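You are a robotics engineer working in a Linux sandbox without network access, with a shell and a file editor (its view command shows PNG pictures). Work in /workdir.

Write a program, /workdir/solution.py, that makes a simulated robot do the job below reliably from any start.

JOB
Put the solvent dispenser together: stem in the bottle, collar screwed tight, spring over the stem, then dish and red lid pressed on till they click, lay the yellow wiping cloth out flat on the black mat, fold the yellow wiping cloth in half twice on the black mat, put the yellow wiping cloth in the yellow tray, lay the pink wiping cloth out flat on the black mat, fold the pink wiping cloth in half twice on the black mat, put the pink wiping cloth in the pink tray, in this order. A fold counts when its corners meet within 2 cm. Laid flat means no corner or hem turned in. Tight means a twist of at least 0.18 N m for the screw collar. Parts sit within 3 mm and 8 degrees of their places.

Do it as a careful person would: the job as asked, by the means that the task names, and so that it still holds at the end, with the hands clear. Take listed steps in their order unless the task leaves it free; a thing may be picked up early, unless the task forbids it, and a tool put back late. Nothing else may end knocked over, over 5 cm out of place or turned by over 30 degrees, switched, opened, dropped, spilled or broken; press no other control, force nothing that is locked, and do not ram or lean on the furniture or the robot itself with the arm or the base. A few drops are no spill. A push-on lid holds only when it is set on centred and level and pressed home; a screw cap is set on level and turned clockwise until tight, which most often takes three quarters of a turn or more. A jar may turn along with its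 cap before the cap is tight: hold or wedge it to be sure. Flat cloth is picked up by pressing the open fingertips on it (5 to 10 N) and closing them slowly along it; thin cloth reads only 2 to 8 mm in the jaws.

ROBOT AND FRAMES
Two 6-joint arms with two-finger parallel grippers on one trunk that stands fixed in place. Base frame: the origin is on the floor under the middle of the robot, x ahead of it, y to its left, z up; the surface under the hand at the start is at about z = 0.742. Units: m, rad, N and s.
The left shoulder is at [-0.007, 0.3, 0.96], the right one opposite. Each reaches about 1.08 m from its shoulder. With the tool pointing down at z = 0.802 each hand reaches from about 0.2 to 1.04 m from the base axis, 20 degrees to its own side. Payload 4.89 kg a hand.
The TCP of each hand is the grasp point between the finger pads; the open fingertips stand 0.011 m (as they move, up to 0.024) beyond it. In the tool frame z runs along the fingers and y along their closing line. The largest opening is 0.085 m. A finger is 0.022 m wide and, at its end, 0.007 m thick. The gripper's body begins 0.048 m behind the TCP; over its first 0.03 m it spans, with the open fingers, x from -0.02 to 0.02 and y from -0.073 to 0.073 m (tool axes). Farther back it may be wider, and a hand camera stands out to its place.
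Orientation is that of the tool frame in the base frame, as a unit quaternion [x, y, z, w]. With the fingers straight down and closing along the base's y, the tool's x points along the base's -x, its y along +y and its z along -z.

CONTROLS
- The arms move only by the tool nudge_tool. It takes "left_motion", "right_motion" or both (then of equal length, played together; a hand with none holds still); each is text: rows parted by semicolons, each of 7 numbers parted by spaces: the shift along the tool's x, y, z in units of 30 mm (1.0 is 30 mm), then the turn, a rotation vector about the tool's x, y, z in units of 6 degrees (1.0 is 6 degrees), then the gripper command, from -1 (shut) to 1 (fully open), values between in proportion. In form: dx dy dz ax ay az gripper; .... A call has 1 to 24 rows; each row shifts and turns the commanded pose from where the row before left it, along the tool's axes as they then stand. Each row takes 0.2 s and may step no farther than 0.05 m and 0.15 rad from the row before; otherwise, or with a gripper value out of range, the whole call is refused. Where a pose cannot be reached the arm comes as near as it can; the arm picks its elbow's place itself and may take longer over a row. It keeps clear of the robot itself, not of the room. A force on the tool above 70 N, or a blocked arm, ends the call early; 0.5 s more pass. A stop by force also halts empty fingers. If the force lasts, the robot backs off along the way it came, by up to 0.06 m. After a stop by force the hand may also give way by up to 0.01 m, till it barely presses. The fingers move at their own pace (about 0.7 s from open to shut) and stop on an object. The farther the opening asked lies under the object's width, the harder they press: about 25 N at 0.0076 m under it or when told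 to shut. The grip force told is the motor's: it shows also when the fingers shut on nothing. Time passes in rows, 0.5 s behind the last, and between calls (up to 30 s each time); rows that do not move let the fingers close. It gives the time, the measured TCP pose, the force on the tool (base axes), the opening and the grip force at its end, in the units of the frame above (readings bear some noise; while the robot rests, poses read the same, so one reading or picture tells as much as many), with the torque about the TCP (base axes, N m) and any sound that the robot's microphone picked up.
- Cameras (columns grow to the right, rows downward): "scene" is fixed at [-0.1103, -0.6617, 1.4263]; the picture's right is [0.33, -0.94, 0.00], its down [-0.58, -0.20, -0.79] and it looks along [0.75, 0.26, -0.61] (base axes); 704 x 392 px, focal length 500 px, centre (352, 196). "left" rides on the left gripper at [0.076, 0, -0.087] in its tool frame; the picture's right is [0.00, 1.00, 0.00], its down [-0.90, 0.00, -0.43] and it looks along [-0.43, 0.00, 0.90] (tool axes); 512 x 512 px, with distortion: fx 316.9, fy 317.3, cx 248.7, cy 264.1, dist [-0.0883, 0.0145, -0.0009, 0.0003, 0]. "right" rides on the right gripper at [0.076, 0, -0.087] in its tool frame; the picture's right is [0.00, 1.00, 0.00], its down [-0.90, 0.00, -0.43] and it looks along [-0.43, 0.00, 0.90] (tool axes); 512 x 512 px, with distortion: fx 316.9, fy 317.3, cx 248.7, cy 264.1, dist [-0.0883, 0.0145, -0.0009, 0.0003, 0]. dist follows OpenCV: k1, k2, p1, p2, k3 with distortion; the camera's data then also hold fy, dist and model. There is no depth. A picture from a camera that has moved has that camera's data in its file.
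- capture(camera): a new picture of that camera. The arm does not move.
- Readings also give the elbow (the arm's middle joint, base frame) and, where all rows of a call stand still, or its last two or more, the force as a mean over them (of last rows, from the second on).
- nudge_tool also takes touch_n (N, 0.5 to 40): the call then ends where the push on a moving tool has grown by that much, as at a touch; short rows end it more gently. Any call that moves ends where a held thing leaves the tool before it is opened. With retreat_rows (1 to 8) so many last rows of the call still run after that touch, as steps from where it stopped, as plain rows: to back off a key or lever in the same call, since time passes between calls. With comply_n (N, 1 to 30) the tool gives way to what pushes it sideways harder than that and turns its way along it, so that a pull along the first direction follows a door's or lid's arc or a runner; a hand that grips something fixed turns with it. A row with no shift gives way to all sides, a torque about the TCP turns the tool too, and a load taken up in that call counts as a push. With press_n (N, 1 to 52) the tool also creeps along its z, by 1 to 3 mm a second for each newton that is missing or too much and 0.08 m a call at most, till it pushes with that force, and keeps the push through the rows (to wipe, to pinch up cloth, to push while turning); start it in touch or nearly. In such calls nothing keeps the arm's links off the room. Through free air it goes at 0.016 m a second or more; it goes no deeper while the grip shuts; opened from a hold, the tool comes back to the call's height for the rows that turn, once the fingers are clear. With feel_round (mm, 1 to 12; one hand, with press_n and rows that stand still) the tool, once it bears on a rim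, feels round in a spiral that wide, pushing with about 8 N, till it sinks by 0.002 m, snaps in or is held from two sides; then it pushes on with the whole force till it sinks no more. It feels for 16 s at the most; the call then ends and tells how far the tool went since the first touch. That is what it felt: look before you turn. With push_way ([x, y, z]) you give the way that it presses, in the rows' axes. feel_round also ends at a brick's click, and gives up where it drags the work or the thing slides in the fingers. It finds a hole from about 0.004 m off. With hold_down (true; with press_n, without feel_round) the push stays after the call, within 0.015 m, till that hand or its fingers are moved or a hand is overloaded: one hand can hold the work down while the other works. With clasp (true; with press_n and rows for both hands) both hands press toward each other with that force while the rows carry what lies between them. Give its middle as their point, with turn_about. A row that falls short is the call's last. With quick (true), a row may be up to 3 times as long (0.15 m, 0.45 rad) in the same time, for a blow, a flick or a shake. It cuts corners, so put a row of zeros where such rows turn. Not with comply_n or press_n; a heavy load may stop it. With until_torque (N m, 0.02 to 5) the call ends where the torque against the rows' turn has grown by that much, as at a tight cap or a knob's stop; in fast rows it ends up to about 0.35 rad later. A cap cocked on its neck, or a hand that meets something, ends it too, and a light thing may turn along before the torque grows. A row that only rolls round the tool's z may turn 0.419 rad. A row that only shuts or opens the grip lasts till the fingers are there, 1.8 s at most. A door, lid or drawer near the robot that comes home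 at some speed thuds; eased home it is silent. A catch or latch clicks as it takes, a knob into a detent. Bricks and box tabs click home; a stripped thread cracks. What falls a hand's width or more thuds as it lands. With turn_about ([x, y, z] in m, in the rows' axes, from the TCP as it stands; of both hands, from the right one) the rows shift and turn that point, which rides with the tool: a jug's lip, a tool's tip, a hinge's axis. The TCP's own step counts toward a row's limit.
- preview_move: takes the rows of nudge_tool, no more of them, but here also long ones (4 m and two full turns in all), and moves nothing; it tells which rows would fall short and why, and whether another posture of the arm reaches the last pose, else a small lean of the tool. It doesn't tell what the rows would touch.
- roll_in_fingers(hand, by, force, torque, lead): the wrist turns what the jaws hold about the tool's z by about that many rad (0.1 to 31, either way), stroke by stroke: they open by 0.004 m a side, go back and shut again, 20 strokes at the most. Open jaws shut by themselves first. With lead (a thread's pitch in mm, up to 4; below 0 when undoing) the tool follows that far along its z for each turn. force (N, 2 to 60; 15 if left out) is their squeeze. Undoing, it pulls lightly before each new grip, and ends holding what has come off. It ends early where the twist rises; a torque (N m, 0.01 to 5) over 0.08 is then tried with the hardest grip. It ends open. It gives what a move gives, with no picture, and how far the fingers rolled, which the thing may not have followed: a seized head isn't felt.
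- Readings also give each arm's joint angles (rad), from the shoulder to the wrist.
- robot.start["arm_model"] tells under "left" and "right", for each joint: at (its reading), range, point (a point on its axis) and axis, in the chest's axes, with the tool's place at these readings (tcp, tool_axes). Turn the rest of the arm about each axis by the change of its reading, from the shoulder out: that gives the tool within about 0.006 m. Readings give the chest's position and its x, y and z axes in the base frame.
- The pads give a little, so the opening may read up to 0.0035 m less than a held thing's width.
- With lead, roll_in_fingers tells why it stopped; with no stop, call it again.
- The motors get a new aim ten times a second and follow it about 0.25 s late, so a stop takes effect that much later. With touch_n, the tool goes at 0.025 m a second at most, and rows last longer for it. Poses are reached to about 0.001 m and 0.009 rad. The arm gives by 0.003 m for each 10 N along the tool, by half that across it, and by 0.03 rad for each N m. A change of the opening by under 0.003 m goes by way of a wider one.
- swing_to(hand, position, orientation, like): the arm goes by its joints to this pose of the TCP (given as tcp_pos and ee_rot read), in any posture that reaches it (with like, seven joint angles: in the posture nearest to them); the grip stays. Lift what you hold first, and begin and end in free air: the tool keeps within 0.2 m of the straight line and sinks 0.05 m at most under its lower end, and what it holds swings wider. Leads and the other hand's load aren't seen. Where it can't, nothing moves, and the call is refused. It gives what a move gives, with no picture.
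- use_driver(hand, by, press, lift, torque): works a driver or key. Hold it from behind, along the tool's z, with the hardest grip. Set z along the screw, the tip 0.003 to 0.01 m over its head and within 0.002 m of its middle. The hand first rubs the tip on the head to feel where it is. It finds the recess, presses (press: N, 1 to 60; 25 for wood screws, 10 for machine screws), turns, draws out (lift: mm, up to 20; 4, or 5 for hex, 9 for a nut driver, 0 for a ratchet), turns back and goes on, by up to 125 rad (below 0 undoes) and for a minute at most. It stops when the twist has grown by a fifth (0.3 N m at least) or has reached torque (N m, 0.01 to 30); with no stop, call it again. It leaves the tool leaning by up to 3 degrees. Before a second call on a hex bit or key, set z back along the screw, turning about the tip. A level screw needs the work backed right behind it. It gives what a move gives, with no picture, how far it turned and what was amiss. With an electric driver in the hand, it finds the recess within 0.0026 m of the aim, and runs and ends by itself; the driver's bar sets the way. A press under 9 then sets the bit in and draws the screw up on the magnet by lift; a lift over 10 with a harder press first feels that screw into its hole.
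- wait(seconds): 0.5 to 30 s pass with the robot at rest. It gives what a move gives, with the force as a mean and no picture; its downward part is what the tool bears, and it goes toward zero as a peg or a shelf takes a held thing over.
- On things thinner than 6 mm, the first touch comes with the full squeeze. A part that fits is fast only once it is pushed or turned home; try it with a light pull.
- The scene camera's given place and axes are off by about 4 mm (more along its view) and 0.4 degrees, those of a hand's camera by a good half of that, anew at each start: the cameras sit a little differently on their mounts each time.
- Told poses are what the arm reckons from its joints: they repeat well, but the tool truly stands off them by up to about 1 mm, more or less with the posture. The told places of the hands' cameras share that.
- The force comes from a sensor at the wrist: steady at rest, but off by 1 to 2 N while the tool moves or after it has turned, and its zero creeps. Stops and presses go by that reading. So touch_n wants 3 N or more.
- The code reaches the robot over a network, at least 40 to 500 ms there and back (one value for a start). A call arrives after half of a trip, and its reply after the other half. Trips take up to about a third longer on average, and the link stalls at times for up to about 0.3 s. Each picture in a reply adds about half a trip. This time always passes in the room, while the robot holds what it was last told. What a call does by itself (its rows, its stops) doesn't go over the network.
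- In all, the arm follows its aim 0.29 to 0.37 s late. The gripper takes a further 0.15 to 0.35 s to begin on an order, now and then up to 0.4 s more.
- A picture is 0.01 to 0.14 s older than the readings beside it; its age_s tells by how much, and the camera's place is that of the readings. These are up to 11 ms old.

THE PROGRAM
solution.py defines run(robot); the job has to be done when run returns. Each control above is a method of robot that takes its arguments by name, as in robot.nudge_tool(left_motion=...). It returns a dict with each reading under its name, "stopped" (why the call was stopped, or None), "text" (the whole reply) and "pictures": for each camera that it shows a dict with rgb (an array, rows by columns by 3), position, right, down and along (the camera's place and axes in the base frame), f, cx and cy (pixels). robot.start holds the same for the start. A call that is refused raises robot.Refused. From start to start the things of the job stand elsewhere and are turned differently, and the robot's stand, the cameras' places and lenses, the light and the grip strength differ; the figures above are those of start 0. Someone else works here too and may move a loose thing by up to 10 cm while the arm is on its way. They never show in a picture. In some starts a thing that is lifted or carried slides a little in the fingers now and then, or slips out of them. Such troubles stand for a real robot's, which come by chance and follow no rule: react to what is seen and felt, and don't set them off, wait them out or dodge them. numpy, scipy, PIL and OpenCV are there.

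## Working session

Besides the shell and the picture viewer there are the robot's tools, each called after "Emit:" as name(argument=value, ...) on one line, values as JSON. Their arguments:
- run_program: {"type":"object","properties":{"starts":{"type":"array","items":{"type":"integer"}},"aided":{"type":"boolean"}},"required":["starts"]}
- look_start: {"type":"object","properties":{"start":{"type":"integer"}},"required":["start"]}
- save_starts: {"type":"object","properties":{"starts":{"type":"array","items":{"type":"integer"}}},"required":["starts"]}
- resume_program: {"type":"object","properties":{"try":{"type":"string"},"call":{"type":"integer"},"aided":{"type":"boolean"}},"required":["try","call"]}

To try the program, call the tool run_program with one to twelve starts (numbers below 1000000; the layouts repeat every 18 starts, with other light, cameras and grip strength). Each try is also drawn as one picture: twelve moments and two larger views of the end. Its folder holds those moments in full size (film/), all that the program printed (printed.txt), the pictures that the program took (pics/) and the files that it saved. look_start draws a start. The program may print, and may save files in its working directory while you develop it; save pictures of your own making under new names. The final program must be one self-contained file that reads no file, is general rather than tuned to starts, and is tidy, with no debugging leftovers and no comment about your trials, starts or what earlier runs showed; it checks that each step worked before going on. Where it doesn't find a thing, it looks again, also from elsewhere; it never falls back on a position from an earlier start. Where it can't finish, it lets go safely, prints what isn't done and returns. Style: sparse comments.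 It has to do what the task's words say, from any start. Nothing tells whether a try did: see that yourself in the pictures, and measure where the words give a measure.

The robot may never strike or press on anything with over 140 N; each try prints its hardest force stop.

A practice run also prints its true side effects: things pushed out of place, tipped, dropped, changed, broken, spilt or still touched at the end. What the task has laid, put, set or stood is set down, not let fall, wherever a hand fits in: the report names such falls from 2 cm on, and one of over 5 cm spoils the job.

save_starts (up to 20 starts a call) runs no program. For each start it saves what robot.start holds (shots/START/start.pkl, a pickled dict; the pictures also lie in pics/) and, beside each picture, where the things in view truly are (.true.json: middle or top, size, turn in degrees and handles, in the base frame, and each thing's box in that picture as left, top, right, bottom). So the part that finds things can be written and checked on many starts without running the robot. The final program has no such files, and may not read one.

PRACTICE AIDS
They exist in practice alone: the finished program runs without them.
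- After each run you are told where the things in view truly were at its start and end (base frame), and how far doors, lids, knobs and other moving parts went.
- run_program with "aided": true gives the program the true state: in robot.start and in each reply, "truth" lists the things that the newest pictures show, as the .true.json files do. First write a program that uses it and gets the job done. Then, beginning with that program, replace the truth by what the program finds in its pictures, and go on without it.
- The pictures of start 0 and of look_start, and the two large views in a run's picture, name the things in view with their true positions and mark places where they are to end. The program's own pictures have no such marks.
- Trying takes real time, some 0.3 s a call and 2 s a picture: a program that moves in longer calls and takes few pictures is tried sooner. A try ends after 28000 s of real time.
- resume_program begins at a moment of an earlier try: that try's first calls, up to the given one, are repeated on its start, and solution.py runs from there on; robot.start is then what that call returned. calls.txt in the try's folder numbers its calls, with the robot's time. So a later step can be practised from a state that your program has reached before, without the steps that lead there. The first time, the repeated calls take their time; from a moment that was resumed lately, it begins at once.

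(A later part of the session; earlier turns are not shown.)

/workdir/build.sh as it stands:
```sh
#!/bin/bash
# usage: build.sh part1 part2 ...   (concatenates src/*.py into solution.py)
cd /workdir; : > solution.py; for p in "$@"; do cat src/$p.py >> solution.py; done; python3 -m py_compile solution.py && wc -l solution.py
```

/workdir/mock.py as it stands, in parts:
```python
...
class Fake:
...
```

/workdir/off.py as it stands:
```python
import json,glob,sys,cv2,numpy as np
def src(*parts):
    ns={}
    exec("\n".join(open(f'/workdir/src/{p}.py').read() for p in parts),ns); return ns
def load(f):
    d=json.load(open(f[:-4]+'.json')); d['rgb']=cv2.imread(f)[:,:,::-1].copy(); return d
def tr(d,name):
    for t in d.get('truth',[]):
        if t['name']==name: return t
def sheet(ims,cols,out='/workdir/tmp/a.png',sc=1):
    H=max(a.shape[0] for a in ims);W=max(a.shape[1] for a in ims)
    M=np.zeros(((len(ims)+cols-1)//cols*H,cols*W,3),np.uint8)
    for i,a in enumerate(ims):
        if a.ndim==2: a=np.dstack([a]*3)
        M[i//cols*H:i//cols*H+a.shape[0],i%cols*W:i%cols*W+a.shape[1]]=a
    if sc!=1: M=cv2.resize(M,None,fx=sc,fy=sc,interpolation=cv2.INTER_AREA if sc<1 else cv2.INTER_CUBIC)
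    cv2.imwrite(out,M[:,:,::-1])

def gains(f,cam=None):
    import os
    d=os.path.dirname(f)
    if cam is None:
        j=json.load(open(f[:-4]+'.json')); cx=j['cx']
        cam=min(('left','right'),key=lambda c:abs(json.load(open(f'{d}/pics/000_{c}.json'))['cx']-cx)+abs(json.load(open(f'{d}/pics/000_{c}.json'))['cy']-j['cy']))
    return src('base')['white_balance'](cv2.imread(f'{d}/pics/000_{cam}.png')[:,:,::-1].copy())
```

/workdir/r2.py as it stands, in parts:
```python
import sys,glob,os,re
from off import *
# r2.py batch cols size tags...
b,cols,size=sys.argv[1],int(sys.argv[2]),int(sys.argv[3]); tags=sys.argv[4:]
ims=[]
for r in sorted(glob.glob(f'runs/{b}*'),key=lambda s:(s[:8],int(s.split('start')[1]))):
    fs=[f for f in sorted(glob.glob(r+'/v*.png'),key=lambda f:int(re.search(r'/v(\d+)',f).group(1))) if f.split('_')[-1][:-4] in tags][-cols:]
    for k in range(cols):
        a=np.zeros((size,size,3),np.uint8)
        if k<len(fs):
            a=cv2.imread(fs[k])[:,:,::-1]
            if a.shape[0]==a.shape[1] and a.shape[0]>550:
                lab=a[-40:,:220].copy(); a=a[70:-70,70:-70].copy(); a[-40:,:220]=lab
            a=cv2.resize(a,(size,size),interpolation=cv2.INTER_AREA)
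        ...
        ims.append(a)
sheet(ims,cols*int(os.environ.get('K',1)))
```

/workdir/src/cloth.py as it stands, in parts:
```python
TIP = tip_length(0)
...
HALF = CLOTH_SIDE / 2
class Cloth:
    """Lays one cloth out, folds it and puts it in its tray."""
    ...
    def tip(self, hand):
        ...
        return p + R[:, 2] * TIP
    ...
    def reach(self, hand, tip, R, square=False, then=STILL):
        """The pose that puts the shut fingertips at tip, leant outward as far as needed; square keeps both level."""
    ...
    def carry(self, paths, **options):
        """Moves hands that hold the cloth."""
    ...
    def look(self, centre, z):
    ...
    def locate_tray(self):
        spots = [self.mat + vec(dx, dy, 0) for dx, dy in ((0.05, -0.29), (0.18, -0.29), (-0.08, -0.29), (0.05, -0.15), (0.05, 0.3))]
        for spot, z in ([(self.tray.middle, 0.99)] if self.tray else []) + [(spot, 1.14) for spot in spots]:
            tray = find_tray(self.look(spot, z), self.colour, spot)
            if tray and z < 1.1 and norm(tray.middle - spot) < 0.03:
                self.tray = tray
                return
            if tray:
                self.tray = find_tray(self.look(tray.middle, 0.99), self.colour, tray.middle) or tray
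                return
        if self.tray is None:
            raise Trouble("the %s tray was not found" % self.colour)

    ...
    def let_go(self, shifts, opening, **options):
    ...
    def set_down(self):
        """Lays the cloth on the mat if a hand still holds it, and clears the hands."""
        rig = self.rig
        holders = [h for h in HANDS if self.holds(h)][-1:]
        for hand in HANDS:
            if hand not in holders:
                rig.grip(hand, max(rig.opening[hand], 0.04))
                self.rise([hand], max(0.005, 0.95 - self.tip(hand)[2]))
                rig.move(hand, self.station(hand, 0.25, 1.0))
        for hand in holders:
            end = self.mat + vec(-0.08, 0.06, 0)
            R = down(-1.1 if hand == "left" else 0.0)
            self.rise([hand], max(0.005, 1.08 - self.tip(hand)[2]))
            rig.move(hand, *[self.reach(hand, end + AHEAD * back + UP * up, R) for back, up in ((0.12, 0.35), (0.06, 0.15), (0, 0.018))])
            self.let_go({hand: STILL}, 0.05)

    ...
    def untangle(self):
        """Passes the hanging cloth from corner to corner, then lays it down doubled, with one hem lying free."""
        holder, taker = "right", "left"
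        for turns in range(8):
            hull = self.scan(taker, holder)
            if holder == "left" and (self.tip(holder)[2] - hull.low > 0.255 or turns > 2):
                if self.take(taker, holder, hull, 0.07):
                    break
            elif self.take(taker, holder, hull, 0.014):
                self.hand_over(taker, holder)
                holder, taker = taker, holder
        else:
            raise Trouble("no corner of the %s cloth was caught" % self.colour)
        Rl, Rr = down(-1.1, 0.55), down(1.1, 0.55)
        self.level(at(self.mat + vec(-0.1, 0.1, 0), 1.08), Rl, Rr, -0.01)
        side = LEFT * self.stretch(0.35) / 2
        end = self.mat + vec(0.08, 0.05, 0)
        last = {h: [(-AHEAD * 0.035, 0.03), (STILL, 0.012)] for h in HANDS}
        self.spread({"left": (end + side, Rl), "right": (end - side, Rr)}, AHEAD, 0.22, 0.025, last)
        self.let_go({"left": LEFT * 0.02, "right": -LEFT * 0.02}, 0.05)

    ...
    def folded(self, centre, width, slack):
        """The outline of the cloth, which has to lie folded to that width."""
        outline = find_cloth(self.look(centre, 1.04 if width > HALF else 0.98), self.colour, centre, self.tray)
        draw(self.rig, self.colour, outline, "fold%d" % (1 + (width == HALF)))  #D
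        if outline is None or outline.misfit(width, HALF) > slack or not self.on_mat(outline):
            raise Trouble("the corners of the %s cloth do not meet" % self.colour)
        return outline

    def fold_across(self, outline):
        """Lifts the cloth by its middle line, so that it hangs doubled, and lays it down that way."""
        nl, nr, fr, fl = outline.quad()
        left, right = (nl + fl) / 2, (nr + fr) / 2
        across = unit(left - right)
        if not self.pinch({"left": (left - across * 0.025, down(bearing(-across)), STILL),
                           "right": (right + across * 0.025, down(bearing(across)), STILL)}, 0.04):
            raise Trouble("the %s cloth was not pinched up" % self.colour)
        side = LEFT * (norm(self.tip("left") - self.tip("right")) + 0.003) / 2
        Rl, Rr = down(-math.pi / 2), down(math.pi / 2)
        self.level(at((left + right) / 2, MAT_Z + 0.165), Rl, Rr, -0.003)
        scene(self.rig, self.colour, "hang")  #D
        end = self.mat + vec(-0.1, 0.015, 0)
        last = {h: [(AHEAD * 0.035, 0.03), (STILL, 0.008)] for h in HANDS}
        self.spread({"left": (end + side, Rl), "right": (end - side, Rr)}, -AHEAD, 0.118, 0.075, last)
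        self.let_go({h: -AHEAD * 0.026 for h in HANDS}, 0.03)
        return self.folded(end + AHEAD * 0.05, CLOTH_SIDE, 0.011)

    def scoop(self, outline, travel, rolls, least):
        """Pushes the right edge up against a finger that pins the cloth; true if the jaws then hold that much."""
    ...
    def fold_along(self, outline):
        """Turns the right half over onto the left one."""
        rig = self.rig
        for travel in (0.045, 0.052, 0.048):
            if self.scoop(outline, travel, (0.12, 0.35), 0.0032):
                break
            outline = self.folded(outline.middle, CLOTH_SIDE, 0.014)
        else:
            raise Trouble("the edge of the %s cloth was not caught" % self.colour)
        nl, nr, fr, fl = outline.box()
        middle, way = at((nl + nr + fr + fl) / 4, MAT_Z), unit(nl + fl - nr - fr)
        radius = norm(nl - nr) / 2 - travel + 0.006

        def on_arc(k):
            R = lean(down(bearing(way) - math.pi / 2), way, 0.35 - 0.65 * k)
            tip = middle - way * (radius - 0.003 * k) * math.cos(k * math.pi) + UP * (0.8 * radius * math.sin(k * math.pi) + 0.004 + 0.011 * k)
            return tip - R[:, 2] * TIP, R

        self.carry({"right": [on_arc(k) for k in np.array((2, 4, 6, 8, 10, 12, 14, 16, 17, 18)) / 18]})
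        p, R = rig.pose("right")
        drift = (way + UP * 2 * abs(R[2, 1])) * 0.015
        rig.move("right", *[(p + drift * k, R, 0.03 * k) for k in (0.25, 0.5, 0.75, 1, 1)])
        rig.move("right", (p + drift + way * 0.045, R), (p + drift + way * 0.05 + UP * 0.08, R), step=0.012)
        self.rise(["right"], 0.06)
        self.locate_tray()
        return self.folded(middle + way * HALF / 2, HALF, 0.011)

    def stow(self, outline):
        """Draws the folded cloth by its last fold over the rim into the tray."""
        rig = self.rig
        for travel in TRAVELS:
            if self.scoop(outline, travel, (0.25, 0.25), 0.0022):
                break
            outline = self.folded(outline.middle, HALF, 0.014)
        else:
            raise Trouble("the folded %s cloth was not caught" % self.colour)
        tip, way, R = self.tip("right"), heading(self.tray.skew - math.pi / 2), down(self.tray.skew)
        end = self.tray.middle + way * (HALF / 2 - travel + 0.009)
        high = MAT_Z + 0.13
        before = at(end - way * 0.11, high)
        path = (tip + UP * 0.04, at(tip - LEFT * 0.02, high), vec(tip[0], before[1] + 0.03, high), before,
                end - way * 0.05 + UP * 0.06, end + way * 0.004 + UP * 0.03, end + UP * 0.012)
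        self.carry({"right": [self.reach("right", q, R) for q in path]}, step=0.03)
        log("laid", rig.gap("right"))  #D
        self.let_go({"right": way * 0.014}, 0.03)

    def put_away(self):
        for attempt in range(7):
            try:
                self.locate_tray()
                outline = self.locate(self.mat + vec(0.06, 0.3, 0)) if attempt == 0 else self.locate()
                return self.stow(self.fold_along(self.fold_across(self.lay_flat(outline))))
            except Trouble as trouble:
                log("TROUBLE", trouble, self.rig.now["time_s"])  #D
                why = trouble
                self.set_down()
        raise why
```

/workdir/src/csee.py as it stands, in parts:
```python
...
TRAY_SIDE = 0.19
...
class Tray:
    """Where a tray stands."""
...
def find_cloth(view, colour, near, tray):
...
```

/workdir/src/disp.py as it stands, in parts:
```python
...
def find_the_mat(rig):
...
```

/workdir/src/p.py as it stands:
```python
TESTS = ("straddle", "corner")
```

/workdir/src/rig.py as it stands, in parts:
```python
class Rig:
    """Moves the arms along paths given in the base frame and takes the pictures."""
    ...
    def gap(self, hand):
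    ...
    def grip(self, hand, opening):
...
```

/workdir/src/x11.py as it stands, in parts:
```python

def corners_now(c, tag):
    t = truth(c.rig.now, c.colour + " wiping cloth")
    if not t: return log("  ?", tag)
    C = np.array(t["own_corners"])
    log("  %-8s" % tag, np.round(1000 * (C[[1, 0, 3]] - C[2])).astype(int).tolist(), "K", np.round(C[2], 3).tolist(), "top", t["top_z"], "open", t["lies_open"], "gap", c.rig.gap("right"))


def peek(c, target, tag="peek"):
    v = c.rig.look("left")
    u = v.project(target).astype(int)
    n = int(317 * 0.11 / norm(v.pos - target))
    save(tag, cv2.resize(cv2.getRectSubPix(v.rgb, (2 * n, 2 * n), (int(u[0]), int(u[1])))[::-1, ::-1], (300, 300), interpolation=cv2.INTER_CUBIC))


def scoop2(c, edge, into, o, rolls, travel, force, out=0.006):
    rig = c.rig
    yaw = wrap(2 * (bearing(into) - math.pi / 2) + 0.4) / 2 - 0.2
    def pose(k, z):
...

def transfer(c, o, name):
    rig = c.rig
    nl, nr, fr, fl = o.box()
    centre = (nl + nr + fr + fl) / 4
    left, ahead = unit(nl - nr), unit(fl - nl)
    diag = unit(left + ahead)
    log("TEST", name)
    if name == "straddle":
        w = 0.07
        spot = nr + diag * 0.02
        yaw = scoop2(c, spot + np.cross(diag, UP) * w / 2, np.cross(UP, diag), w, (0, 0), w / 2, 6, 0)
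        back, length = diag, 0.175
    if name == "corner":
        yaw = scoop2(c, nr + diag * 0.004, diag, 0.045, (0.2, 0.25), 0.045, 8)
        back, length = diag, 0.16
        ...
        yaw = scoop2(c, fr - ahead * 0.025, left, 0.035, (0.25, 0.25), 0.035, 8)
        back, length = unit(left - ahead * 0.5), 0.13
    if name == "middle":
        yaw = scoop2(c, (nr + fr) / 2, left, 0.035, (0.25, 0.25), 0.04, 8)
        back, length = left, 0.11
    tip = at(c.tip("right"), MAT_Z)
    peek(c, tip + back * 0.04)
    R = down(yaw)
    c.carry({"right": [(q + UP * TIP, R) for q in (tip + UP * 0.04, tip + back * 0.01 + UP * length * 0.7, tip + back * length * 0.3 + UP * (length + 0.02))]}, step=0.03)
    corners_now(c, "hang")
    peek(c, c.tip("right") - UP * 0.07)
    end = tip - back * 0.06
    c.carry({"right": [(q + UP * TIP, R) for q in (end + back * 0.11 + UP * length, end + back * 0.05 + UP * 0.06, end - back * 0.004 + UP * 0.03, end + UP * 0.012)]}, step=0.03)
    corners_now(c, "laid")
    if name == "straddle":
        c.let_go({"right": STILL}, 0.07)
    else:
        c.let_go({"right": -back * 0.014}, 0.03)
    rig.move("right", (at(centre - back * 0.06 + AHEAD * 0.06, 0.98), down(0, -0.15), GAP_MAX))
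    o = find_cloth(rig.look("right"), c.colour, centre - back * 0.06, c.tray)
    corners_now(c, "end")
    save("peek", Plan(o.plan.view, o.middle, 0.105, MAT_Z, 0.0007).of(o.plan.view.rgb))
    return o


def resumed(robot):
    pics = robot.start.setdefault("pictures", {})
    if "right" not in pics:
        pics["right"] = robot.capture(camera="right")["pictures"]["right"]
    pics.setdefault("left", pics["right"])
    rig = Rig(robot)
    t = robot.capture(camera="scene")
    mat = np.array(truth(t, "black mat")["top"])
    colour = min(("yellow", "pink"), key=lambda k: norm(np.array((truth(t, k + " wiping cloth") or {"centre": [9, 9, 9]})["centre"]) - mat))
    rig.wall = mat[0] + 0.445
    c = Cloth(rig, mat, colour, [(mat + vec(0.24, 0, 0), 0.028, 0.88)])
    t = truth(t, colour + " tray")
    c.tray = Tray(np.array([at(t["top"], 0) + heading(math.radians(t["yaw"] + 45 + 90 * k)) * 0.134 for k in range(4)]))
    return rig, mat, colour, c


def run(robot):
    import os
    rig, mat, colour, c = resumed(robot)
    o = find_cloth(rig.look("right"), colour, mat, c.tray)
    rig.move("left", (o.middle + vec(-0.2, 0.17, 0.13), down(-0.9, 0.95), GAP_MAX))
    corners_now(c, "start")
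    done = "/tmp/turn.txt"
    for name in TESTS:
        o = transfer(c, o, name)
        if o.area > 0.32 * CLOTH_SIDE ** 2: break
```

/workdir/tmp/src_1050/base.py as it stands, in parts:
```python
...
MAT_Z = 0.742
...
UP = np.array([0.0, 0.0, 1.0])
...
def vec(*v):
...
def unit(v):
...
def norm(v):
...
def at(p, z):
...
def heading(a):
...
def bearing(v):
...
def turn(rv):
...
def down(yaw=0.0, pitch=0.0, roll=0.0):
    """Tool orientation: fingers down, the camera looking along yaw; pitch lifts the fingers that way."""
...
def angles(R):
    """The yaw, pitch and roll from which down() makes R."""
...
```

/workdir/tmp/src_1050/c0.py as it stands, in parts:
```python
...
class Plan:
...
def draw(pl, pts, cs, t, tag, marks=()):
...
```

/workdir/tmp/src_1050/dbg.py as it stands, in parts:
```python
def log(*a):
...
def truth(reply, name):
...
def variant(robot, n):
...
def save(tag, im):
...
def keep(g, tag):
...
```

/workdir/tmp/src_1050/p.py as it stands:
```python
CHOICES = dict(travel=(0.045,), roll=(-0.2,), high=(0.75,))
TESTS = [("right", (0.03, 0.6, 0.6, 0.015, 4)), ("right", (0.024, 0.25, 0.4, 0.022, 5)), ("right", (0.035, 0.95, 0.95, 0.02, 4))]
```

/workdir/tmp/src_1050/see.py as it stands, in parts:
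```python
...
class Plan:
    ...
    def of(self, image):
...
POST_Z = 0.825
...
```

```bash
cd /workdir && cut -c1-200 runs/026*/log.txt; tail -2 runs/026*/trace.txt | cut -c1-200; python3 r2.py 026 4 300 peek
```

```text
  start    [[2, -6, 12], [2, 0, 12], [2, -1, 4]] K [0.661, -0.295, 0.743] top 0.763 open 0.27 gap 0.0851
TEST straddle
  touch 1.2 [[2, -6, 12], [2, 0, 12], [2, -1, 4]] K [0.661, -0.295, 0.743] top 0.763 open 0.27 gap 0.0704
  scoop    [[2, -6, 12], [2, -1, 12], [2, -2, 4]] K [0.661, -0.294, 0.743] top 0.765 open 0.26 gap 0.0336
  scoop    [[3, -8, 12], [2, -1, 12], [1, -2, 4]] K [0.656, -0.297, 0.743] top 0.771 open 0.23 gap 0.0032
  hang     [[24, 15, 25], [13, 21, 14], [6, 11, 5]] K [0.599, -0.363, 0.783] top 0.963 open 0.12 gap 0.0032
  laid     [[10, -6, 8], [8, 9, 6], [0, 8, 3]] K [0.594, -0.369, 0.743] top 0.793 open 0.2 gap 0.0032
  end      [[10, -6, 7], [8, 9, 5], [0, 8, 2]] K [0.594, -0.369, 0.743] top 0.795 open 0.21 gap 0.0851
TEST corner
  touch 0.3 [[9, -6, 8], [9, 9, 6], [1, 8, 2]] K [0.593, -0.369, 0.743] top 0.791 open 0.21 gap 0.0453
  scoop    [[8, -8, 8], [8, 8, 7], [0, 8, 2]] K [0.593, -0.369, 0.743] top 0.791 open 0.21 gap 0.0223
  scoop    [[8, -8, 8], [8, 8, 7], [0, 8, 2]] K [0.593, -0.369, 0.743] top 0.791 open 0.21 gap 0.0
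255.6 r n5 [0.4818, -0.4673, 0.7663] [-0.89, -0.0, 0.25] F [-1.0, -2.8, 5.0] Tz 0.05 gap 0.0 30.6 {'press_n': 8}  
258.3 r n8 [0.5248, -0.4326, 0.9445] [-0.89, -0.0, -0.0] F [-1.0, -1.1, -0.7] Tz -0.03 gap 0.0 30.5   
```

View /workdir/tmp/a.png

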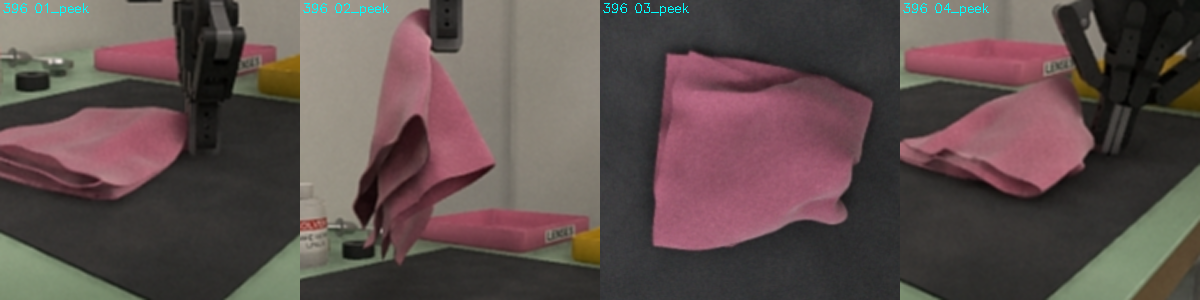

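```bash
cd /workdir; echo 'TESTS = ("near", "farend")' > src/p.py; ./build.sh base see csee rig dbg cdbg disp cloth p x11
```

```text
1802 solution.py
```

Emit:
resume_program(try="025_start396", call=124, aided=true)

```text
start 396: the program ran to its end; ended at 260 s after 27 calls; force stops 0; side effects: none; picture: runs/027_start396/film.png
truly, at the start (base frame, m): pump stem middle [0.967, -0.609, 0.751], turned 172.0 degrees; bronze spring middle [0.89, -0.495, 0.748], turned 4.0 degrees; screw collar middle [0.825, -0.502, 0.749], turned 12.0 degrees; steel dish middle [0.868, -0.578, 0.749], turned 90.0 degrees; red dust lid middle [0.947, -0.46, 0.748], turned 152.0 degrees; yellow wiping cloth middle [0.534, -0.106, 0.755], its own corners [[0.466, -0.011, 0.74], [0.477, -0.12, 0.741], [0.483, -0.166, 0.755], [0.662, -0.058, 0.741]], 33% lying open; black mat top [0.6, -0.435, 0.742], turned -90.0 degrees; yellow tray top [0.517, -0.729, 0.744], turned -86.0 degrees; pink wiping cloth middle [0.79, -0.099, 0.758], its own corners [[0.779, -0.095, 0.741], [0.834, -0.173, 0.779], [0.75, -0.104, 0.774], [0.823, -0.014, 0.741]], 25% lying open; pink tray top [0.766, -0.727, 0.744], turned -90.0 degrees; brass thumb nut middle [0.545, 0.067, 0.748], turned -90.0 degrees; brass thumb nut middle [0.607, 0.067, 0.748], turned -90.0 degrees; mist hood middle [0.545, 0.128, 0.765], turned -90.0 degrees; mist hood middle [0.607, 0.128, 0.765], turned -90.0 degrees; mist hood middle [0.545, 0.19, 0.765], turned -90.0 degrees; red link plug middle [0.67, 0.13, 0.752], turned -90.0 degrees
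truly, at the end (base frame, m): pump stem middle [0.967, -0.609, 0.751], turned 172.0 degrees; bronze spring middle [0.89, -0.495, 0.748], turned 4.0 degrees; screw collar middle [0.825, -0.502, 0.749], turned 12.0 degrees; steel dish middle [0.868, -0.578, 0.749], turned 90.0 degrees; red dust lid middle [0.947, -0.46, 0.748], turned 152.0 degrees; yellow wiping cloth middle [0.534, -0.106, 0.755], its own corners [[0.466, -0.011, 0.74], [0.477, -0.12, 0.741], [0.483, -0.166, 0.755], [0.662, -0.058, 0.741]], 33% lying open; black mat top [0.6, -0.435, 0.742], turned -90.0 degrees; yellow tray top [0.517, -0.729, 0.744], turned -86.0 degrees; pink wiping cloth middle [0.566, -0.399, 0.75], its own corners [[0.609, -0.32, 0.753], [0.624, -0.331, 0.746], [0.622, -0.351, 0.743], [0.608, -0.321, 0.743]], 27% lying open; pink tray top [0.766, -0.727, 0.744], turned -90.0 degrees; dispenser bottle middle [0.84, -0.435, 0.786], turned -90.0 degrees; yellow tray middle [0.517, -0.729, 0.755], turned -86.0 degrees; pink tray middle [0.766, -0.727, 0.755], turned -90.0 degrees
```

```bash
cd /workdir && cut -c1-200 runs/027*/log.txt; python3 r2.py 027 6 240 peek
```

```text
  start    [[2, -6, 12], [2, 0, 12], [2, -1, 4]] K [0.661, -0.295, 0.743] top 0.763 open 0.27 gap 0.0851
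TEST near
  touch 0.1 [[2, -5, 12], [2, 0, 11], [2, -1, 4]] K [0.661, -0.295, 0.743] top 0.763 open 0.27 gap 0.0405
  scoop    [[3, -5, 10], [2, 0, 9], [2, -1, 3]] K [0.661, -0.295, 0.743] top 0.761 open 0.26 gap 0.02
  scoop    [[0, -3, 10], [2, 0, 9], [2, -1, 3]] K [0.663, -0.295, 0.743] top 0.784 open 0.24 gap 0.0039
  hang     [[35, -3, 22], [18, 7, 20], [7, 0, 1]] K [0.584, -0.279, 0.749] top 0.894 open 0.1 gap 0.0023
  laid     [[13, -13, 9], [12, 0, 10], [10, -2, 0]] K [0.586, -0.278, 0.743] top 0.79 open 0.24 gap 0.0023
  end      [[14, -10, 9], [12, 0, 9], [10, -2, 0]] K [0.586, -0.278, 0.743] top 0.771 open 0.25 gap 0.0849
TEST farend
  touch 0.5 [[14, -10, 9], [12, 0, 9], [10, -2, 0]] K [0.586, -0.278, 0.743] top 0.771 open 0.25 gap 0.0347
  scoop    [[14, -10, 9], [12, 0, 9], [10, -2, 0]] K [0.586, -0.278, 0.743] top 0.77 open 0.25 gap 0.0179
  scoop    [[20, -15, 10], [10, 1, 11], [9, 0, 0]] K [0.579, -0.268, 0.743] top 0.771 open 0.25 gap 0.0028
  hang     [[6, 23, 39], [-7, 47, -8], [-4, 35, -14]] K [0.614, -0.365, 0.757] top 0.902 open 0.11 gap 0.0023
  laid     [[3, 19, 4], [-14, 31, 11], [-14, 30, 0]] K [0.622, -0.351, 0.743] top 0.772 open 0.26 gap 0.0023
  end      [[2, 20, 3], [-13, 31, 10], [-14, 30, 0]] K [0.622, -0.351, 0.743] top 0.775 open 0.27 gap 0.0851
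```

View /workdir/tmp/a.png

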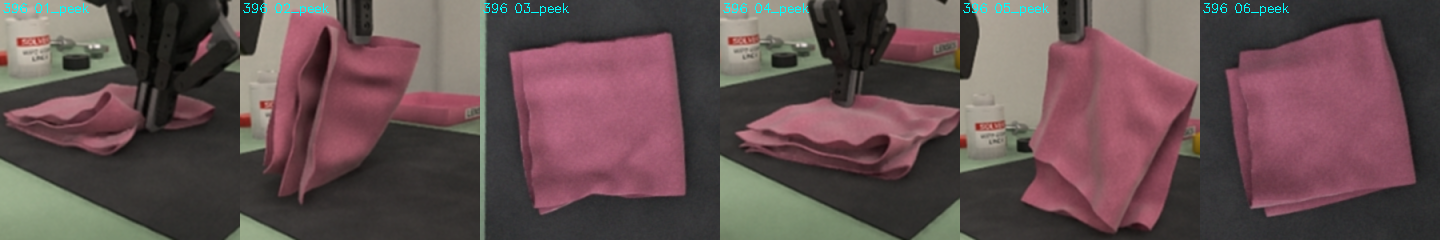

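```bash
cd /workdir && python3 - <<'E'
s=open('src/x11.py').read()
s=s.replace('def transfer(c, o, name):','def transfer(c, o, name, high=None, drag=0.06):')
a=s.index('    c.carry({"right": [(q + UP * TIP, R) for q in (tip + UP * 0.04'); b=s.index('    corners_now(c, "laid")')
s=s[:a]+'''    end = tip - back * drag
    if high:
        c.carry({"right": [(q + UP * TIP, R) for q in (tip + UP * 0.015, tip + UP * high - back * 0.02, tip + UP * high - back * drag * 0.6)]}, step=0.02)
        corners_now(c, "low")
        peek(c, c.tip("right") + back * 0.04)
        c.carry({"right": [(q + UP * TIP, R) for q in (end - back * 0.004 + UP * 0.03, end + UP * 0.012)]}, step=0.02)
    else:
        c.carry({"right": [(q + UP * TIP, R) for q in (tip + UP * 0.04, tip + back * 0.01 + UP * length * 0.7, tip + back * length * 0.5 + UP * (length + 0.02))]}, step=0.03)
        corners_now(c, "hang")
        peek(c, c.tip("right") - UP * 0.07)
        c.carry({"right": [(q + UP * TIP, R) for q in (tip + back * 0.05 + UP * length, tip + UP * 0.05, end - back * 0.004 + UP * 0.03, end + UP * 0.012)]}, step=0.03)
'''+s[b:]
s=s.replace('o = transfer(c, o, name)','o = transfer(c, o, *name)').replace('centre - back * 0.06','centre - back * drag')
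s=s.replace('log("TEST", name)','log("TEST", name, high, drag)')
open('src/x11.py','w').write(s)
E
echo 'TESTS = (("middle", 0.045, 0.1), ("near", 0.045, 0.08))' > src/p.py; ./build.sh base see csee rig dbg cdbg disp cloth p x11
```

```text
1808 solution.py
```

Emit:
resume_program(try="025_start396", call=124, aided=true)

```text
start 396: the program ran to its end; ended at 258 s after 27 calls; force stops 0; side effects: none; picture: runs/028_start396/film.png
truly, at the start (base frame, m): pump stem middle [0.967, -0.609, 0.751], turned 172.0 degrees; bronze spring middle [0.89, -0.495, 0.748], turned 4.0 degrees; screw collar middle [0.825, -0.502, 0.749], turned 12.0 degrees; steel dish middle [0.868, -0.578, 0.749], turned 90.0 degrees; red dust lid middle [0.947, -0.46, 0.748], turned 152.0 degrees; yellow wiping cloth middle [0.534, -0.106, 0.755], its own corners [[0.466, -0.011, 0.74], [0.477, -0.12, 0.741], [0.483, -0.166, 0.755], [0.662, -0.058, 0.741]], 33% lying open; black mat top [0.6, -0.435, 0.742], turned -90.0 degrees; yellow tray top [0.517, -0.729, 0.744], turned -86.0 degrees; pink wiping cloth middle [0.79, -0.099, 0.758], its own corners [[0.779, -0.095, 0.741], [0.834, -0.173, 0.779], [0.75, -0.104, 0.774], [0.823, -0.014, 0.741]], 25% lying open; pink tray top [0.766, -0.727, 0.744], turned -90.0 degrees; brass thumb nut middle [0.545, 0.067, 0.748], turned -90.0 degrees; brass thumb nut middle [0.607, 0.067, 0.748], turned -90.0 degrees; mist hood middle [0.545, 0.128, 0.765], turned -90.0 degrees; mist hood middle [0.607, 0.128, 0.765], turned -90.0 degrees; mist hood middle [0.545, 0.19, 0.765], turned -90.0 degrees; red link plug middle [0.67, 0.13, 0.752], turned -90.0 degrees
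truly, at the end (base frame, m): pump stem middle [0.967, -0.609, 0.751], turned 172.0 degrees; bronze spring middle [0.89, -0.495, 0.748], turned 4.0 degrees; screw collar middle [0.825, -0.502, 0.749], turned 12.0 degrees; steel dish middle [0.868, -0.578, 0.749], turned 90.0 degrees; red dust lid middle [0.947, -0.46, 0.748], turned 152.0 degrees; yellow wiping cloth middle [0.534, -0.106, 0.755], its own corners [[0.466, -0.011, 0.74], [0.477, -0.12, 0.741], [0.483, -0.166, 0.755], [0.662, -0.058, 0.741]], 33% lying open; black mat top [0.6, -0.435, 0.742], turned -90.0 degrees; yellow tray top [0.517, -0.729, 0.744], turned -86.0 degrees; pink wiping cloth middle [0.543, -0.45, 0.747], its own corners [[0.586, -0.385, 0.754], [0.58, -0.397, 0.75], [0.649, -0.415, 0.743], [0.65, -0.417, 0.749]], 31% lying open; pink tray top [0.766, -0.727, 0.744], turned -90.0 degrees; dispenser bottle middle [0.84, -0.435, 0.786], turned -90.0 degrees; yellow tray middle [0.517, -0.729, 0.755], turned -86.0 degrees; pink tray middle [0.766, -0.727, 0.755], turned -90.0 degrees
```

```bash
cd /workdir && cut -c1-200 runs/028*/log.txt; python3 r2.py 028 6 240 peek
```

```text
  start    [[2, -6, 12], [2, 0, 12], [2, -1, 4]] K [0.661, -0.295, 0.743] top 0.763 open 0.27 gap 0.0851
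TEST middle 0.045 0.1
  touch 0.4 [[2, -5, 12], [2, 0, 11], [2, -1, 4]] K [0.661, -0.295, 0.743] top 0.763 open 0.27 gap 0.0352
  scoop    [[2, -7, 11], [2, -1, 10], [2, -2, 3]] K [0.661, -0.293, 0.743] top 0.761 open 0.26 gap 0.0179
  scoop    [[1, -7, 12], [1, 0, 11], [1, -1, 4]] K [0.662, -0.288, 0.743] top 0.765 open 0.24 gap 0.0032
  low      [[0, -12, 11], [0, -1, 12], [2, -2, 4]] K [0.657, -0.346, 0.743] top 0.797 open 0.23 gap 0.0028
  laid     [[0, -12, 11], [0, 0, 12], [2, -1, 4]] K [0.658, -0.382, 0.743] top 0.769 open 0.24 gap 0.0028
  end      [[0, -13, 11], [-1, -1, 12], [1, -1, 4]] K [0.658, -0.382, 0.743] top 0.766 open 0.26 gap 0.0851
TEST near 0.045 0.08
  touch 0.3 [[0, -13, 11], [-1, -1, 12], [1, -1, 4]] K [0.658, -0.382, 0.743] top 0.766 open 0.26 gap 0.0405
  scoop    [[-1, -11, 10], [0, 0, 11], [2, -1, 4]] K [0.658, -0.382, 0.743] top 0.762 open 0.25 gap 0.0196
  scoop    [[1, -12, 11], [1, -1, 13], [2, -1, 4]] K [0.658, -0.382, 0.743] top 0.766 open 0.25 gap 0.0023
  low      [[-52, 5, 8], [-45, 17, 13], [1, -2, 6]] K [0.656, -0.4, 0.743] top 0.805 open 0.26 gap 0.0023
  laid     [[-70, 17, 7], [-63, 30, 12], [1, -2, 6]] K [0.649, -0.415, 0.743] top 0.774 open 0.29 gap 0.0023
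  end      [[-69, 18, 7], [-63, 30, 11], [1, -2, 6]] K [0.649, -0.415, 0.743] top 0.772 open 0.31 gap 0.0851
```

View /workdir/tmp/a.png

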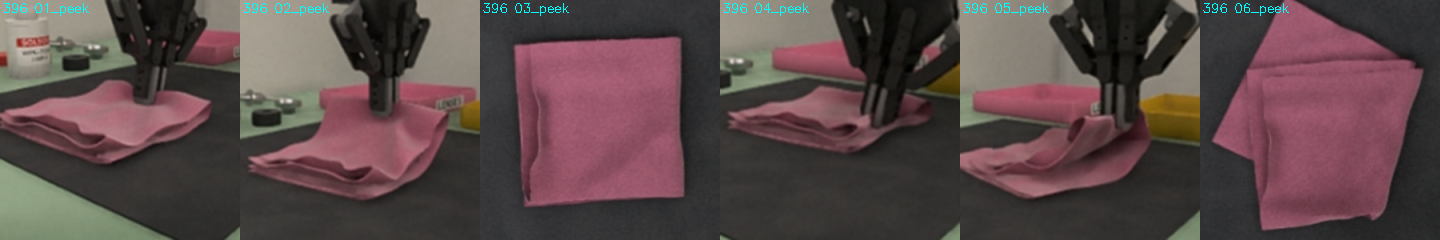

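```bash
cd /workdir
python3 - <<'E'
s=open('src/cloth.py').read()
a=s.index('        tip, way, R = self.tip("right"), heading(self.tray.skew'); b=s.index('    def put_away')
s=s[:a]+'''        tip, way = at(self.tip("right"), MAT_Z), heading(self.tray.skew - math.pi / 2)
        end = self.tray.middle + way * (HALF / 2 - travel + 0.009)
        gate = self.tray.middle - way * (TRAY_SIDE / 2 + 0.03)
        yaw = angles(rig.pose("right")[1])[0]
        tail, last = tip + heading(yaw + math.pi / 2) * 0.08, tip
        path = [(tip + UP * 0.015, yaw)]
        curve = [tip * (1 - t) ** 2 + (gate - way * 0.09) * 2 * t * (1 - t) + gate * t * t for t in np.linspace(0.1, 1, 10)]
        for k, p in enumerate(curve + [gate + way * 0.03, gate + way * 0.06]):
            tail = p + unit(tail - p) * 0.08
            path.append((at(p, MAT_Z + min(HIGH, 0.04 + 0.02 * k)), bearing(p - tail) + math.pi / 2))
        path += [(end - way * 0.04 + UP * 0.05, self.tray.skew), (end + way * 0.004 + UP * 0.03, self.tray.skew), (end + UP * 0.012, self.tray.skew)]
        for part in (path[:4], path[4:11], path[11:13], path[13:]):
            self.carry({"right": [self.reach("right", p, down(yaw)) for p, yaw in part]}, step=0.025)
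            corners_now(self, "carry")  #D
        self.let_go({"right": way * 0.014}, 0.03)
        corners_now(self, "end")  #D

'''+s[b:]
open('src/cloth.py','w').write(s)
s=open('src/x11.py').read()
a=s.index('def corners_now'); b=s.index('def peek')
open('src/cdbg.py','a').write('''

def corners_now(c, tag):
    t = truth(c.rig.now, c.colour + " wiping cloth")
    if not t: return log("  ?", tag)
    C = np.array(t["own_corners"])
    k = np.argmin(C[:, 2])
    D = C[:, None] - C
    log("  %-8s" % tag, np.round(1000 * (np.delete(C, k, 0) - C[k])).astype(int).tolist(), "spread %.0f/%.0f" % (1000 * np.linalg.norm(D[..., :2], axis=-1).max(), 1000 * np.linalg.norm(D, axis=-1).max()), "K", np.round(C[k], 3).tolist(), "top", t["top_z"], "open", t["lies_open"], "gap", c.rig.gap("right"))


def peek_tray(c, tag):
    v = c.look(c.tray.middle, 0.95)
    keep(c.rig, tag)
    save(tag, Plan(v, c.tray.middle, 0.11, 0.755, 0.0007).of(v.rgb))
''')
r=s[s.index('def resumed'):s.index('def run(')]
open('src/x12.py','w').write('\n\n'+r+'''def run(robot):
    rig, mat, colour, c = resumed(robot)
    o = find_cloth(rig.look("right"), colour, mat, c.tray)
    c.stow(o)
    peek_tray(c, "end")
''')
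E
printf 'TRAVELS = (0.035, 0.04, 0.045)\nHIGH = 0.07\n' > src/p.py; ./build.sh base see csee rig dbg cdbg disp cloth p x12
```

```text
1739 solution.py
```

Emit:
resume_program(try="025_start396", call=124, aided=true)

```text
start 396: the program ran to its end; ended at 240 s after 14 calls; force stops 0; side effects: none; picture: runs/029_start396/film.png
truly, at the start (base frame, m): pump stem middle [0.967, -0.609, 0.751], turned 172.0 degrees; bronze spring middle [0.89, -0.495, 0.748], turned 4.0 degrees; screw collar middle [0.825, -0.502, 0.749], turned 12.0 degrees; steel dish middle [0.868, -0.578, 0.749], turned 90.0 degrees; red dust lid middle [0.947, -0.46, 0.748], turned 152.0 degrees; yellow wiping cloth middle [0.534, -0.106, 0.755], its own corners [[0.466, -0.011, 0.74], [0.477, -0.12, 0.741], [0.483, -0.166, 0.755], [0.662, -0.058, 0.741]], 33% lying open; black mat top [0.6, -0.435, 0.742], turned -90.0 degrees; yellow tray top [0.517, -0.729, 0.744], turned -86.0 degrees; pink wiping cloth middle [0.79, -0.099, 0.758], its own corners [[0.779, -0.095, 0.741], [0.834, -0.173, 0.779], [0.75, -0.104, 0.774], [0.823, -0.014, 0.741]], 25% lying open; pink tray top [0.766, -0.727, 0.744], turned -90.0 degrees; brass thumb nut middle [0.545, 0.067, 0.748], turned -90.0 degrees; brass thumb nut middle [0.607, 0.067, 0.748], turned -90.0 degrees; mist hood middle [0.545, 0.128, 0.765], turned -90.0 degrees; mist hood middle [0.607, 0.128, 0.765], turned -90.0 degrees; mist hood middle [0.545, 0.19, 0.765], turned -90.0 degrees; red link plug middle [0.67, 0.13, 0.752], turned -90.0 degrees
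truly, at the end (base frame, m): pump stem middle [0.967, -0.609, 0.751], turned 172.0 degrees; bronze spring middle [0.89, -0.495, 0.748], turned 4.0 degrees; screw collar middle [0.825, -0.502, 0.749], turned 12.0 degrees; steel dish middle [0.868, -0.578, 0.749], turned 90.0 degrees; red dust lid middle [0.947, -0.46, 0.748], turned 152.0 degrees; yellow wiping cloth middle [0.534, -0.106, 0.755], its own corners [[0.466, -0.011, 0.74], [0.477, -0.12, 0.741], [0.483, -0.166, 0.755], [0.662, -0.058, 0.741]], 33% lying open; black mat top [0.6, -0.435, 0.742], turned -90.0 degrees; yellow tray top [0.517, -0.729, 0.744], turned -86.0 degrees; pink wiping cloth middle [0.77, -0.721, 0.748], its own corners [[0.833, -0.652, 0.755], [0.835, -0.665, 0.754], [0.834, -0.654, 0.745], [0.835, -0.653, 0.748]], 25% lying open; pink tray top [0.766, -0.727, 0.744], turned -90.0 degrees; pink tray middle [0.766, -0.727, 0.755], turned -90.0 degrees; mist hood middle [0.545, 0.128, 0.765], turned -90.0 degrees; mist hood middle [0.545, 0.19, 0.765], turned -90.0 degrees; mist hood middle [0.607, 0.128, 0.765], turned -90.0 degrees; brass thumb nut middle [0.545, 0.067, 0.748], turned -90.0 degrees; mist hood middle [0.607, 0.19, 0.765], turned -90.0 degrees
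```

```bash
cd /workdir && cut -c1-200 runs/029*/log.txt; python3 r2.py 029 1 300 end
```

```text
touch 0.0005
scooped 0.035 0.0028 0.0018 225.0
  carry    [[0, 2, 9], [6, -6, 10], [1, 0, 3]] spread 10/13 K [0.684, -0.357, 0.743] top 0.826 open 0.2 gap 0.0028
  carry    [[1, 2, 11], [4, -7, 11], [1, 0, 3]] spread 9/14 K [0.79, -0.493, 0.741] top 0.829 open 0.19 gap 0.0028
  carry    [[1, 2, 9], [3, -8, 9], [2, 0, 2]] spread 10/12 K [0.815, -0.559, 0.741] top 0.828 open 0.2 gap 0.0028
  carry    [[-1, 2, 9], [1, -11, 9], [1, 1, 3]] spread 13/14 K [0.834, -0.654, 0.745] top 0.772 open 0.24 gap 0.0028
  end      [[-1, 2, 10], [1, -11, 9], [1, 1, 3]] spread 13/14 K [0.834, -0.654, 0.745] top 0.766 open 0.25 gap 0.0304
```

View /workdir/tmp/a.png

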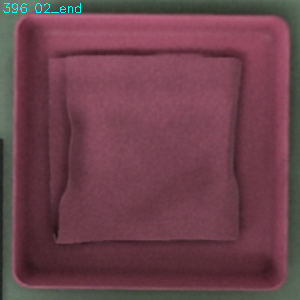

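```bash
cd /workdir; cat mock.py; cat t6.py | head -40
```

```text
import pickle,os,copy
from off import *
from scipy.spatial.transform import Rotation as Rot
class Fake:
    class Refused(Exception): pass
    def __init__(s,n,pic):
        s.start=pickle.load(open(f'/workdir/shots/{n}/start.pkl','rb')); s.now={k:v for k,v in s.start.items() if k!='pictures'}; s.pic=load(pic); s.t=0
        s.now['text']=''; s.now['stopped']=None
    def nudge_tool(s,**a):
        n=dict(s.now)
        for h in ('left','right'):
            if h+'_motion' not in a: continue
            p=np.array(n[h+'_tcp_pos']); R=Rot.from_quat(n[h+'_ee_rot']).as_matrix()
            rows=[list(map(float,r.split())) for r in a[h+'_motion'].split(';')]
            assert len(rows)<=24
            for r in rows:
                d=np.array(r[:3])*.03; w=np.array(r[3:6])*np.radians(6); k=3 if a.get('quick') else 1
                if np.linalg.norm(d)>.05*k or np.linalg.norm(w)>(.419 if np.linalg.norm(d)+np.abs(w[:2]).sum()<1e-9 else .15*k): raise s.Refused(str(r))
                p=p+R@d; R=R@Rot.from_rotvec(w).as_matrix()
            n[h+'_tcp_pos']=np.round(p,4).tolist(); n[h+'_ee_rot']=Rot.from_matrix(R).as_quat().tolist(); n[h+'_finger_gap']=max(getattr(s,'min',.003),(r[6]+1)*.0425)
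        s.t+=.2*len(rows)+.7; n['time_s']=round(s.t,1); s.now=n; return n
    def capture(s,camera):
        return dict(s.now,pictures={camera:s.pic},truth=s.pic['truth'])
from mock import *
ns=src('base','see','csee','rig','dbg','cdbg','cloth'); globals().update(ns)
o=find_cloth(View(load('runs/016_start162/s27_lay3.png')),'yellow',vec(.6,-.435,0),.3,-.62)
for n,mat in ((0,vec(.6,-.435,.742)),(13,vec(.55,-.485,.742)),(11,vec(.65,-.435,.742))):
    r=Fake(n,'/workdir/runs/016_start162/s27_lay3.png'); os.makedirs('/workdir/tmp/m',exist_ok=True); os.chdir('/workdir/tmp/m')
    rig=Rig(r); rig.wall=mat[0]+.445; c=Cloth(rig,mat,'yellow')
    class H:
        low=.915
        def ends(s,z): return vec(.01,.02,0),vec(-.03,-.01,0)
    def scan(t,h):
        rig.play({h:[(at(HOOK,1.27),down(1.2))],t:[c.station(t)]}); return H()
    c.scan=scan
    c.look_down(mat); c.pick_up(o,0); c.untangle(); print(r.t)
    for k in range(2):
        c.look_down(mat)
        try: c.relay(mat+vec(-.14,.14,0),mat+vec(-.14,-.14,0),k)
        except Trouble as t: print(n,k,t)
    print(r.t)
    o.box=lambda: mat+np.array([(-.14,.14,0),(-.14,-.14,0),(.14,-.14,0),(.14,.14,0)])
    c.unroll(o); c.fold_across(o); import mock; r.min=.02; c.fold_along(o,[(.05,7,2),(.05,7,1)])
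    for k in range(2): c.stow(o,(mat+vec(.2,-.29,0),.1),k,[(.05,7,2)])
    print(r.t); del o.box
```

```bash
cd /workdir && python3 - <<'E'
s=open('src/cloth.py').read()
s=s.replace('(radius - 0.003 * k)','(radius + 0.001 * k)')
s=s.replace('min(HIGH, 0.04 + 0.02 * k)','min(0.07, 0.04 + 0.02 * k)')
s=s.replace('for travel in TRAVELS:','for travel in (0.035, 0.04, 0.045):')
s=s.replace('''        for part in (path[:4], path[4:11], path[11:13], path[13:]):
            self.carry({"right": [self.reach("right", p, down(yaw)) for p, yaw in part]}, step=0.025)
            corners_now(self, "carry")  #D
''','''        self.carry({"right": [self.reach("right", p, down(yaw)) for p, yaw in path]}, step=0.025)
''')
s=s.replace('''        corners_now(self, "end")  #D
''','''        peek_tray(self, "end")  #D
        corners_now(self, "end")  #D
''')
s=s.replace('''        draw(self.rig, self.colour, outline, "fold%d" % (1 + (width == HALF)))  #D
''','''        draw(self.rig, self.colour, outline, "fold%d" % (1 + (width == HALF)))  #D
''')
s=s.replace('CLOTH_SIDE, 0.011)\n\n    def scoop','CLOTH_SIDE, 0.016)\n\n    def scoop').replace('HALF, 0.011)','HALF, 0.016)').replace(', 0.014)\n        else',', 0.018)\n        else')
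s=s.replace('''                self.tray = tray
                return
''','''                self.tray = tray
                keep(self.rig, "tray")  #D
                return
''')
s=s.replace('for attempt in range(7):','for attempt in range(ROUNDS):')
open('src/cloth.py','w').write(s)
E
cat > src/x13.py <<'E'


def run(robot):
    rig = Rig(robot)
    colour = ("yellow", "pink")[variant(robot, 72) % 2]
    try:
        mat = find_the_mat(rig)
        log(colour, "mat", mat)
        rig.wall = mat[0] + 0.445
        Cloth(rig, mat, colour, [(mat + vec(0.24, 0, 0), 0.028, 0.88), (mat + vec(0.24, 0.1, 0), 0.015, POST_Z)]).put_away()
        log("DONE", rig.now["time_s"])
    except Trouble as t:
        log("FAILED", t)
E
echo "ROUNDS = 2" > src/p.py
cat > t7.py <<'E'
from mock import *
import time
ns=src('base','see','csee','rig','dbg','cdbg','disp','cloth','p'); globals().update(ns)
for k in ('keep','draw','scene','flip','peek_tray','corners_now'): ns[k]=lambda *a,**k:None
class O:
    whole=True
    def __init__(s,c,w,d,a=0):
        s.q=c+np.array([(-d/2,w/2,0),(-d/2,-w/2,0),(d/2,-w/2,0),(d/2,w/2,0)])@turn(UP*a).T; s.middle=c
    def box(s): return s.q
    quad=box
os.makedirs('/workdir/tmp/m',exist_ok=True)
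for n,mat in ((0,vec(.6,-.435,.742)),(13,vec(.55,-.485,.742)),(11,vec(.65,-.435,.742)),(1,vec(.55,-.335,.742))):
    r=Fake(n,'/workdir/runs/016_start162/s27_lay3.png'); r.min=.004; os.chdir('/workdir/tmp/m')
    rig=Rig(r); rig.wall=mat[0]+.445; c=Cloth(rig,mat,'yellow',[])
    c.folded=lambda centre,w,s: (c.look(centre,1.0),O(centre,w,HALF))[1]
    c.locate_tray=lambda: c.look(c.tray.middle,.99)
    def T(tag,f,*a):
        t=r.t; w=time.process_time()
        try: x=f(*a); print(n,tag,'ok %.0fs cpu %.1f lean %.2f'%(r.t-t,time.process_time()-w,angles(rig.pose('left')[1])[1]),end=' | '); return x
        except Trouble as e: print(n,tag,'TROUBLE',e,end=' | ')
    for dx,dy in ((0,0),(0.06,0.3),(0.22,0.25),(0.05,-0.25),(0.25,-0.1),(-0.05,0.5)): c.look(mat+vec(dx,dy,0),1.12)
    for dx,dy in ((0.05,-0.29),(0.18,-0.29),(-0.08,-0.29),(0.05,-0.15),(0.05,0.3)): c.look(mat+vec(dx,dy,0),1.14)
    for a in (-.4,0,.5,1.0):
        c.look(mat,1.12); m=mat+vec(-.06,0,0); T('relay%.1f'%a,c.relay,m+heading(a+math.pi/2)*.14,m-heading(a+math.pi/2)*.14)
    c.look(mat,1.12); T('unroll',c.unroll,O(mat+vec(-.03,0,0),.278,.27))
    c.look(mat,1.12); o=T('f1',c.fold_across,O(mat+vec(.025,-.02,0),.278,.278))
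    for dx in (-.08,.2):
        c.tray=Tray(np.array([mat+vec(dx,-.29,0)+heading(math.radians(53+90*k))*.134 for k in range(4)]))
        p=T('f2',c.fold_along,o); T('stow',c.stow,p)
    rig.grip('left',0); T('setdown',c.set_down); rig.grip('right',0); T('setdown',c.set_down)
    print()
E
python3 t7.py
```

```text
0 relay-0.4 ok 21s cpu 0.2 lean 0.00 | 0 relay0.0 ok 21s cpu 0.2 lean -0.00 | 0 relay0.5 ok 22s cpu 0.2 lean -0.00 | 0 relay1.0 ok 23s cpu 0.2 lean 0.00 | 0 unroll ok 9s cpu 0.1 lean 0.45 | 0 f1 ok 20s cpu 0.2 lean 0.30 | 0 f2 ok 21s cpu 0.1 lean 0.30 | 0 stow ok 17s cpu 0.0 lean 0.30 | 0 f2 ok 22s cpu 0.1 lean 0.30 | 0 stow ok 18s cpu 0.0 lean 0.30 | 0 setdown ok 15s cpu 0.1 lean 0.10 | 0 setdown ok 15s cpu 0.0 lean 1.19 | 
13 relay-0.4 ok 21s cpu 0.2 lean -0.00 | 13 relay0.0 ok 21s cpu 0.2 lean -0.00 | 13 relay0.5 ok 22s cpu 0.2 lean -0.00 | 13 relay1.0 ok 23s cpu 0.2 lean 0.00 | 13 unroll ok 9s cpu 0.1 lean 0.44 | 13 f1 ok 20s cpu 0.3 lean 0.30 | 13 f2 ok 21s cpu 0.1 lean 0.30 | 13 stow ok 17s cpu 0.0 lean 0.30 | 13 f2 ok 22s cpu 0.1 lean 0.30 | 13 stow ok 18s cpu 0.0 lean 0.30 | 13 setdown ok 15s cpu 0.2 lean 0.21 | 13 setdown ok 15s cpu 0.0 lean 1.19 | 
11 relay-0.4 ok 21s cpu 0.3 lean -0.00 | 11 relay0.0 ok 21s cpu 0.3 lean -0.00 | 11 relay0.5 ok 22s cpu 0.3 lean -0.00 | 11 relay1.0 ok 23s cpu 0.2 lean 0.00 | 11 unroll ok 9s cpu 0.1 lean 0.61 | 11 f1 ok 20s cpu 0.3 lean 0.30 | 11 f2 ok 21s cpu 0.1 lean 0.30 | 11 stow ok 17s cpu 0.0 lean 0.30 | 11 f2 ok 22s cpu 0.1 lean 0.30 | 11 stow ok 18s cpu 0.0 lean 0.30 | 11 setdown ok 16s cpu 0.2 lean 0.21 | 11 setdown ok 15s cpu 0.0 lean 1.19 | 
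1 relay-0.4 ok 20s cpu 0.1 lean 0.00 | 1 relay0.0 ok 21s cpu 0.0 lean 0.00 | 1 relay0.5 ok 22s cpu 0.0 lean 0.00 | 1 relay1.0 ok 22s cpu 0.1 lean 0.00 | 1 unroll ok 9s cpu 0.0 lean 0.05 | 1 f1 ok 20s cpu 0.1 lean 0.30 | 1 f2 ok 21s cpu 0.1 lean 0.30 | 1 stow ok 17s cpu 0.0 lean 0.30 | 1 f2 ok 22s cpu 0.1 lean 0.30 | 1 stow ok 18s cpu 0.0 lean 0.30 | 1 setdown ok 14s cpu 0.0 lean -0.00 | 1 setdown ok 14s cpu 0.0 lean 1.19 | 
```

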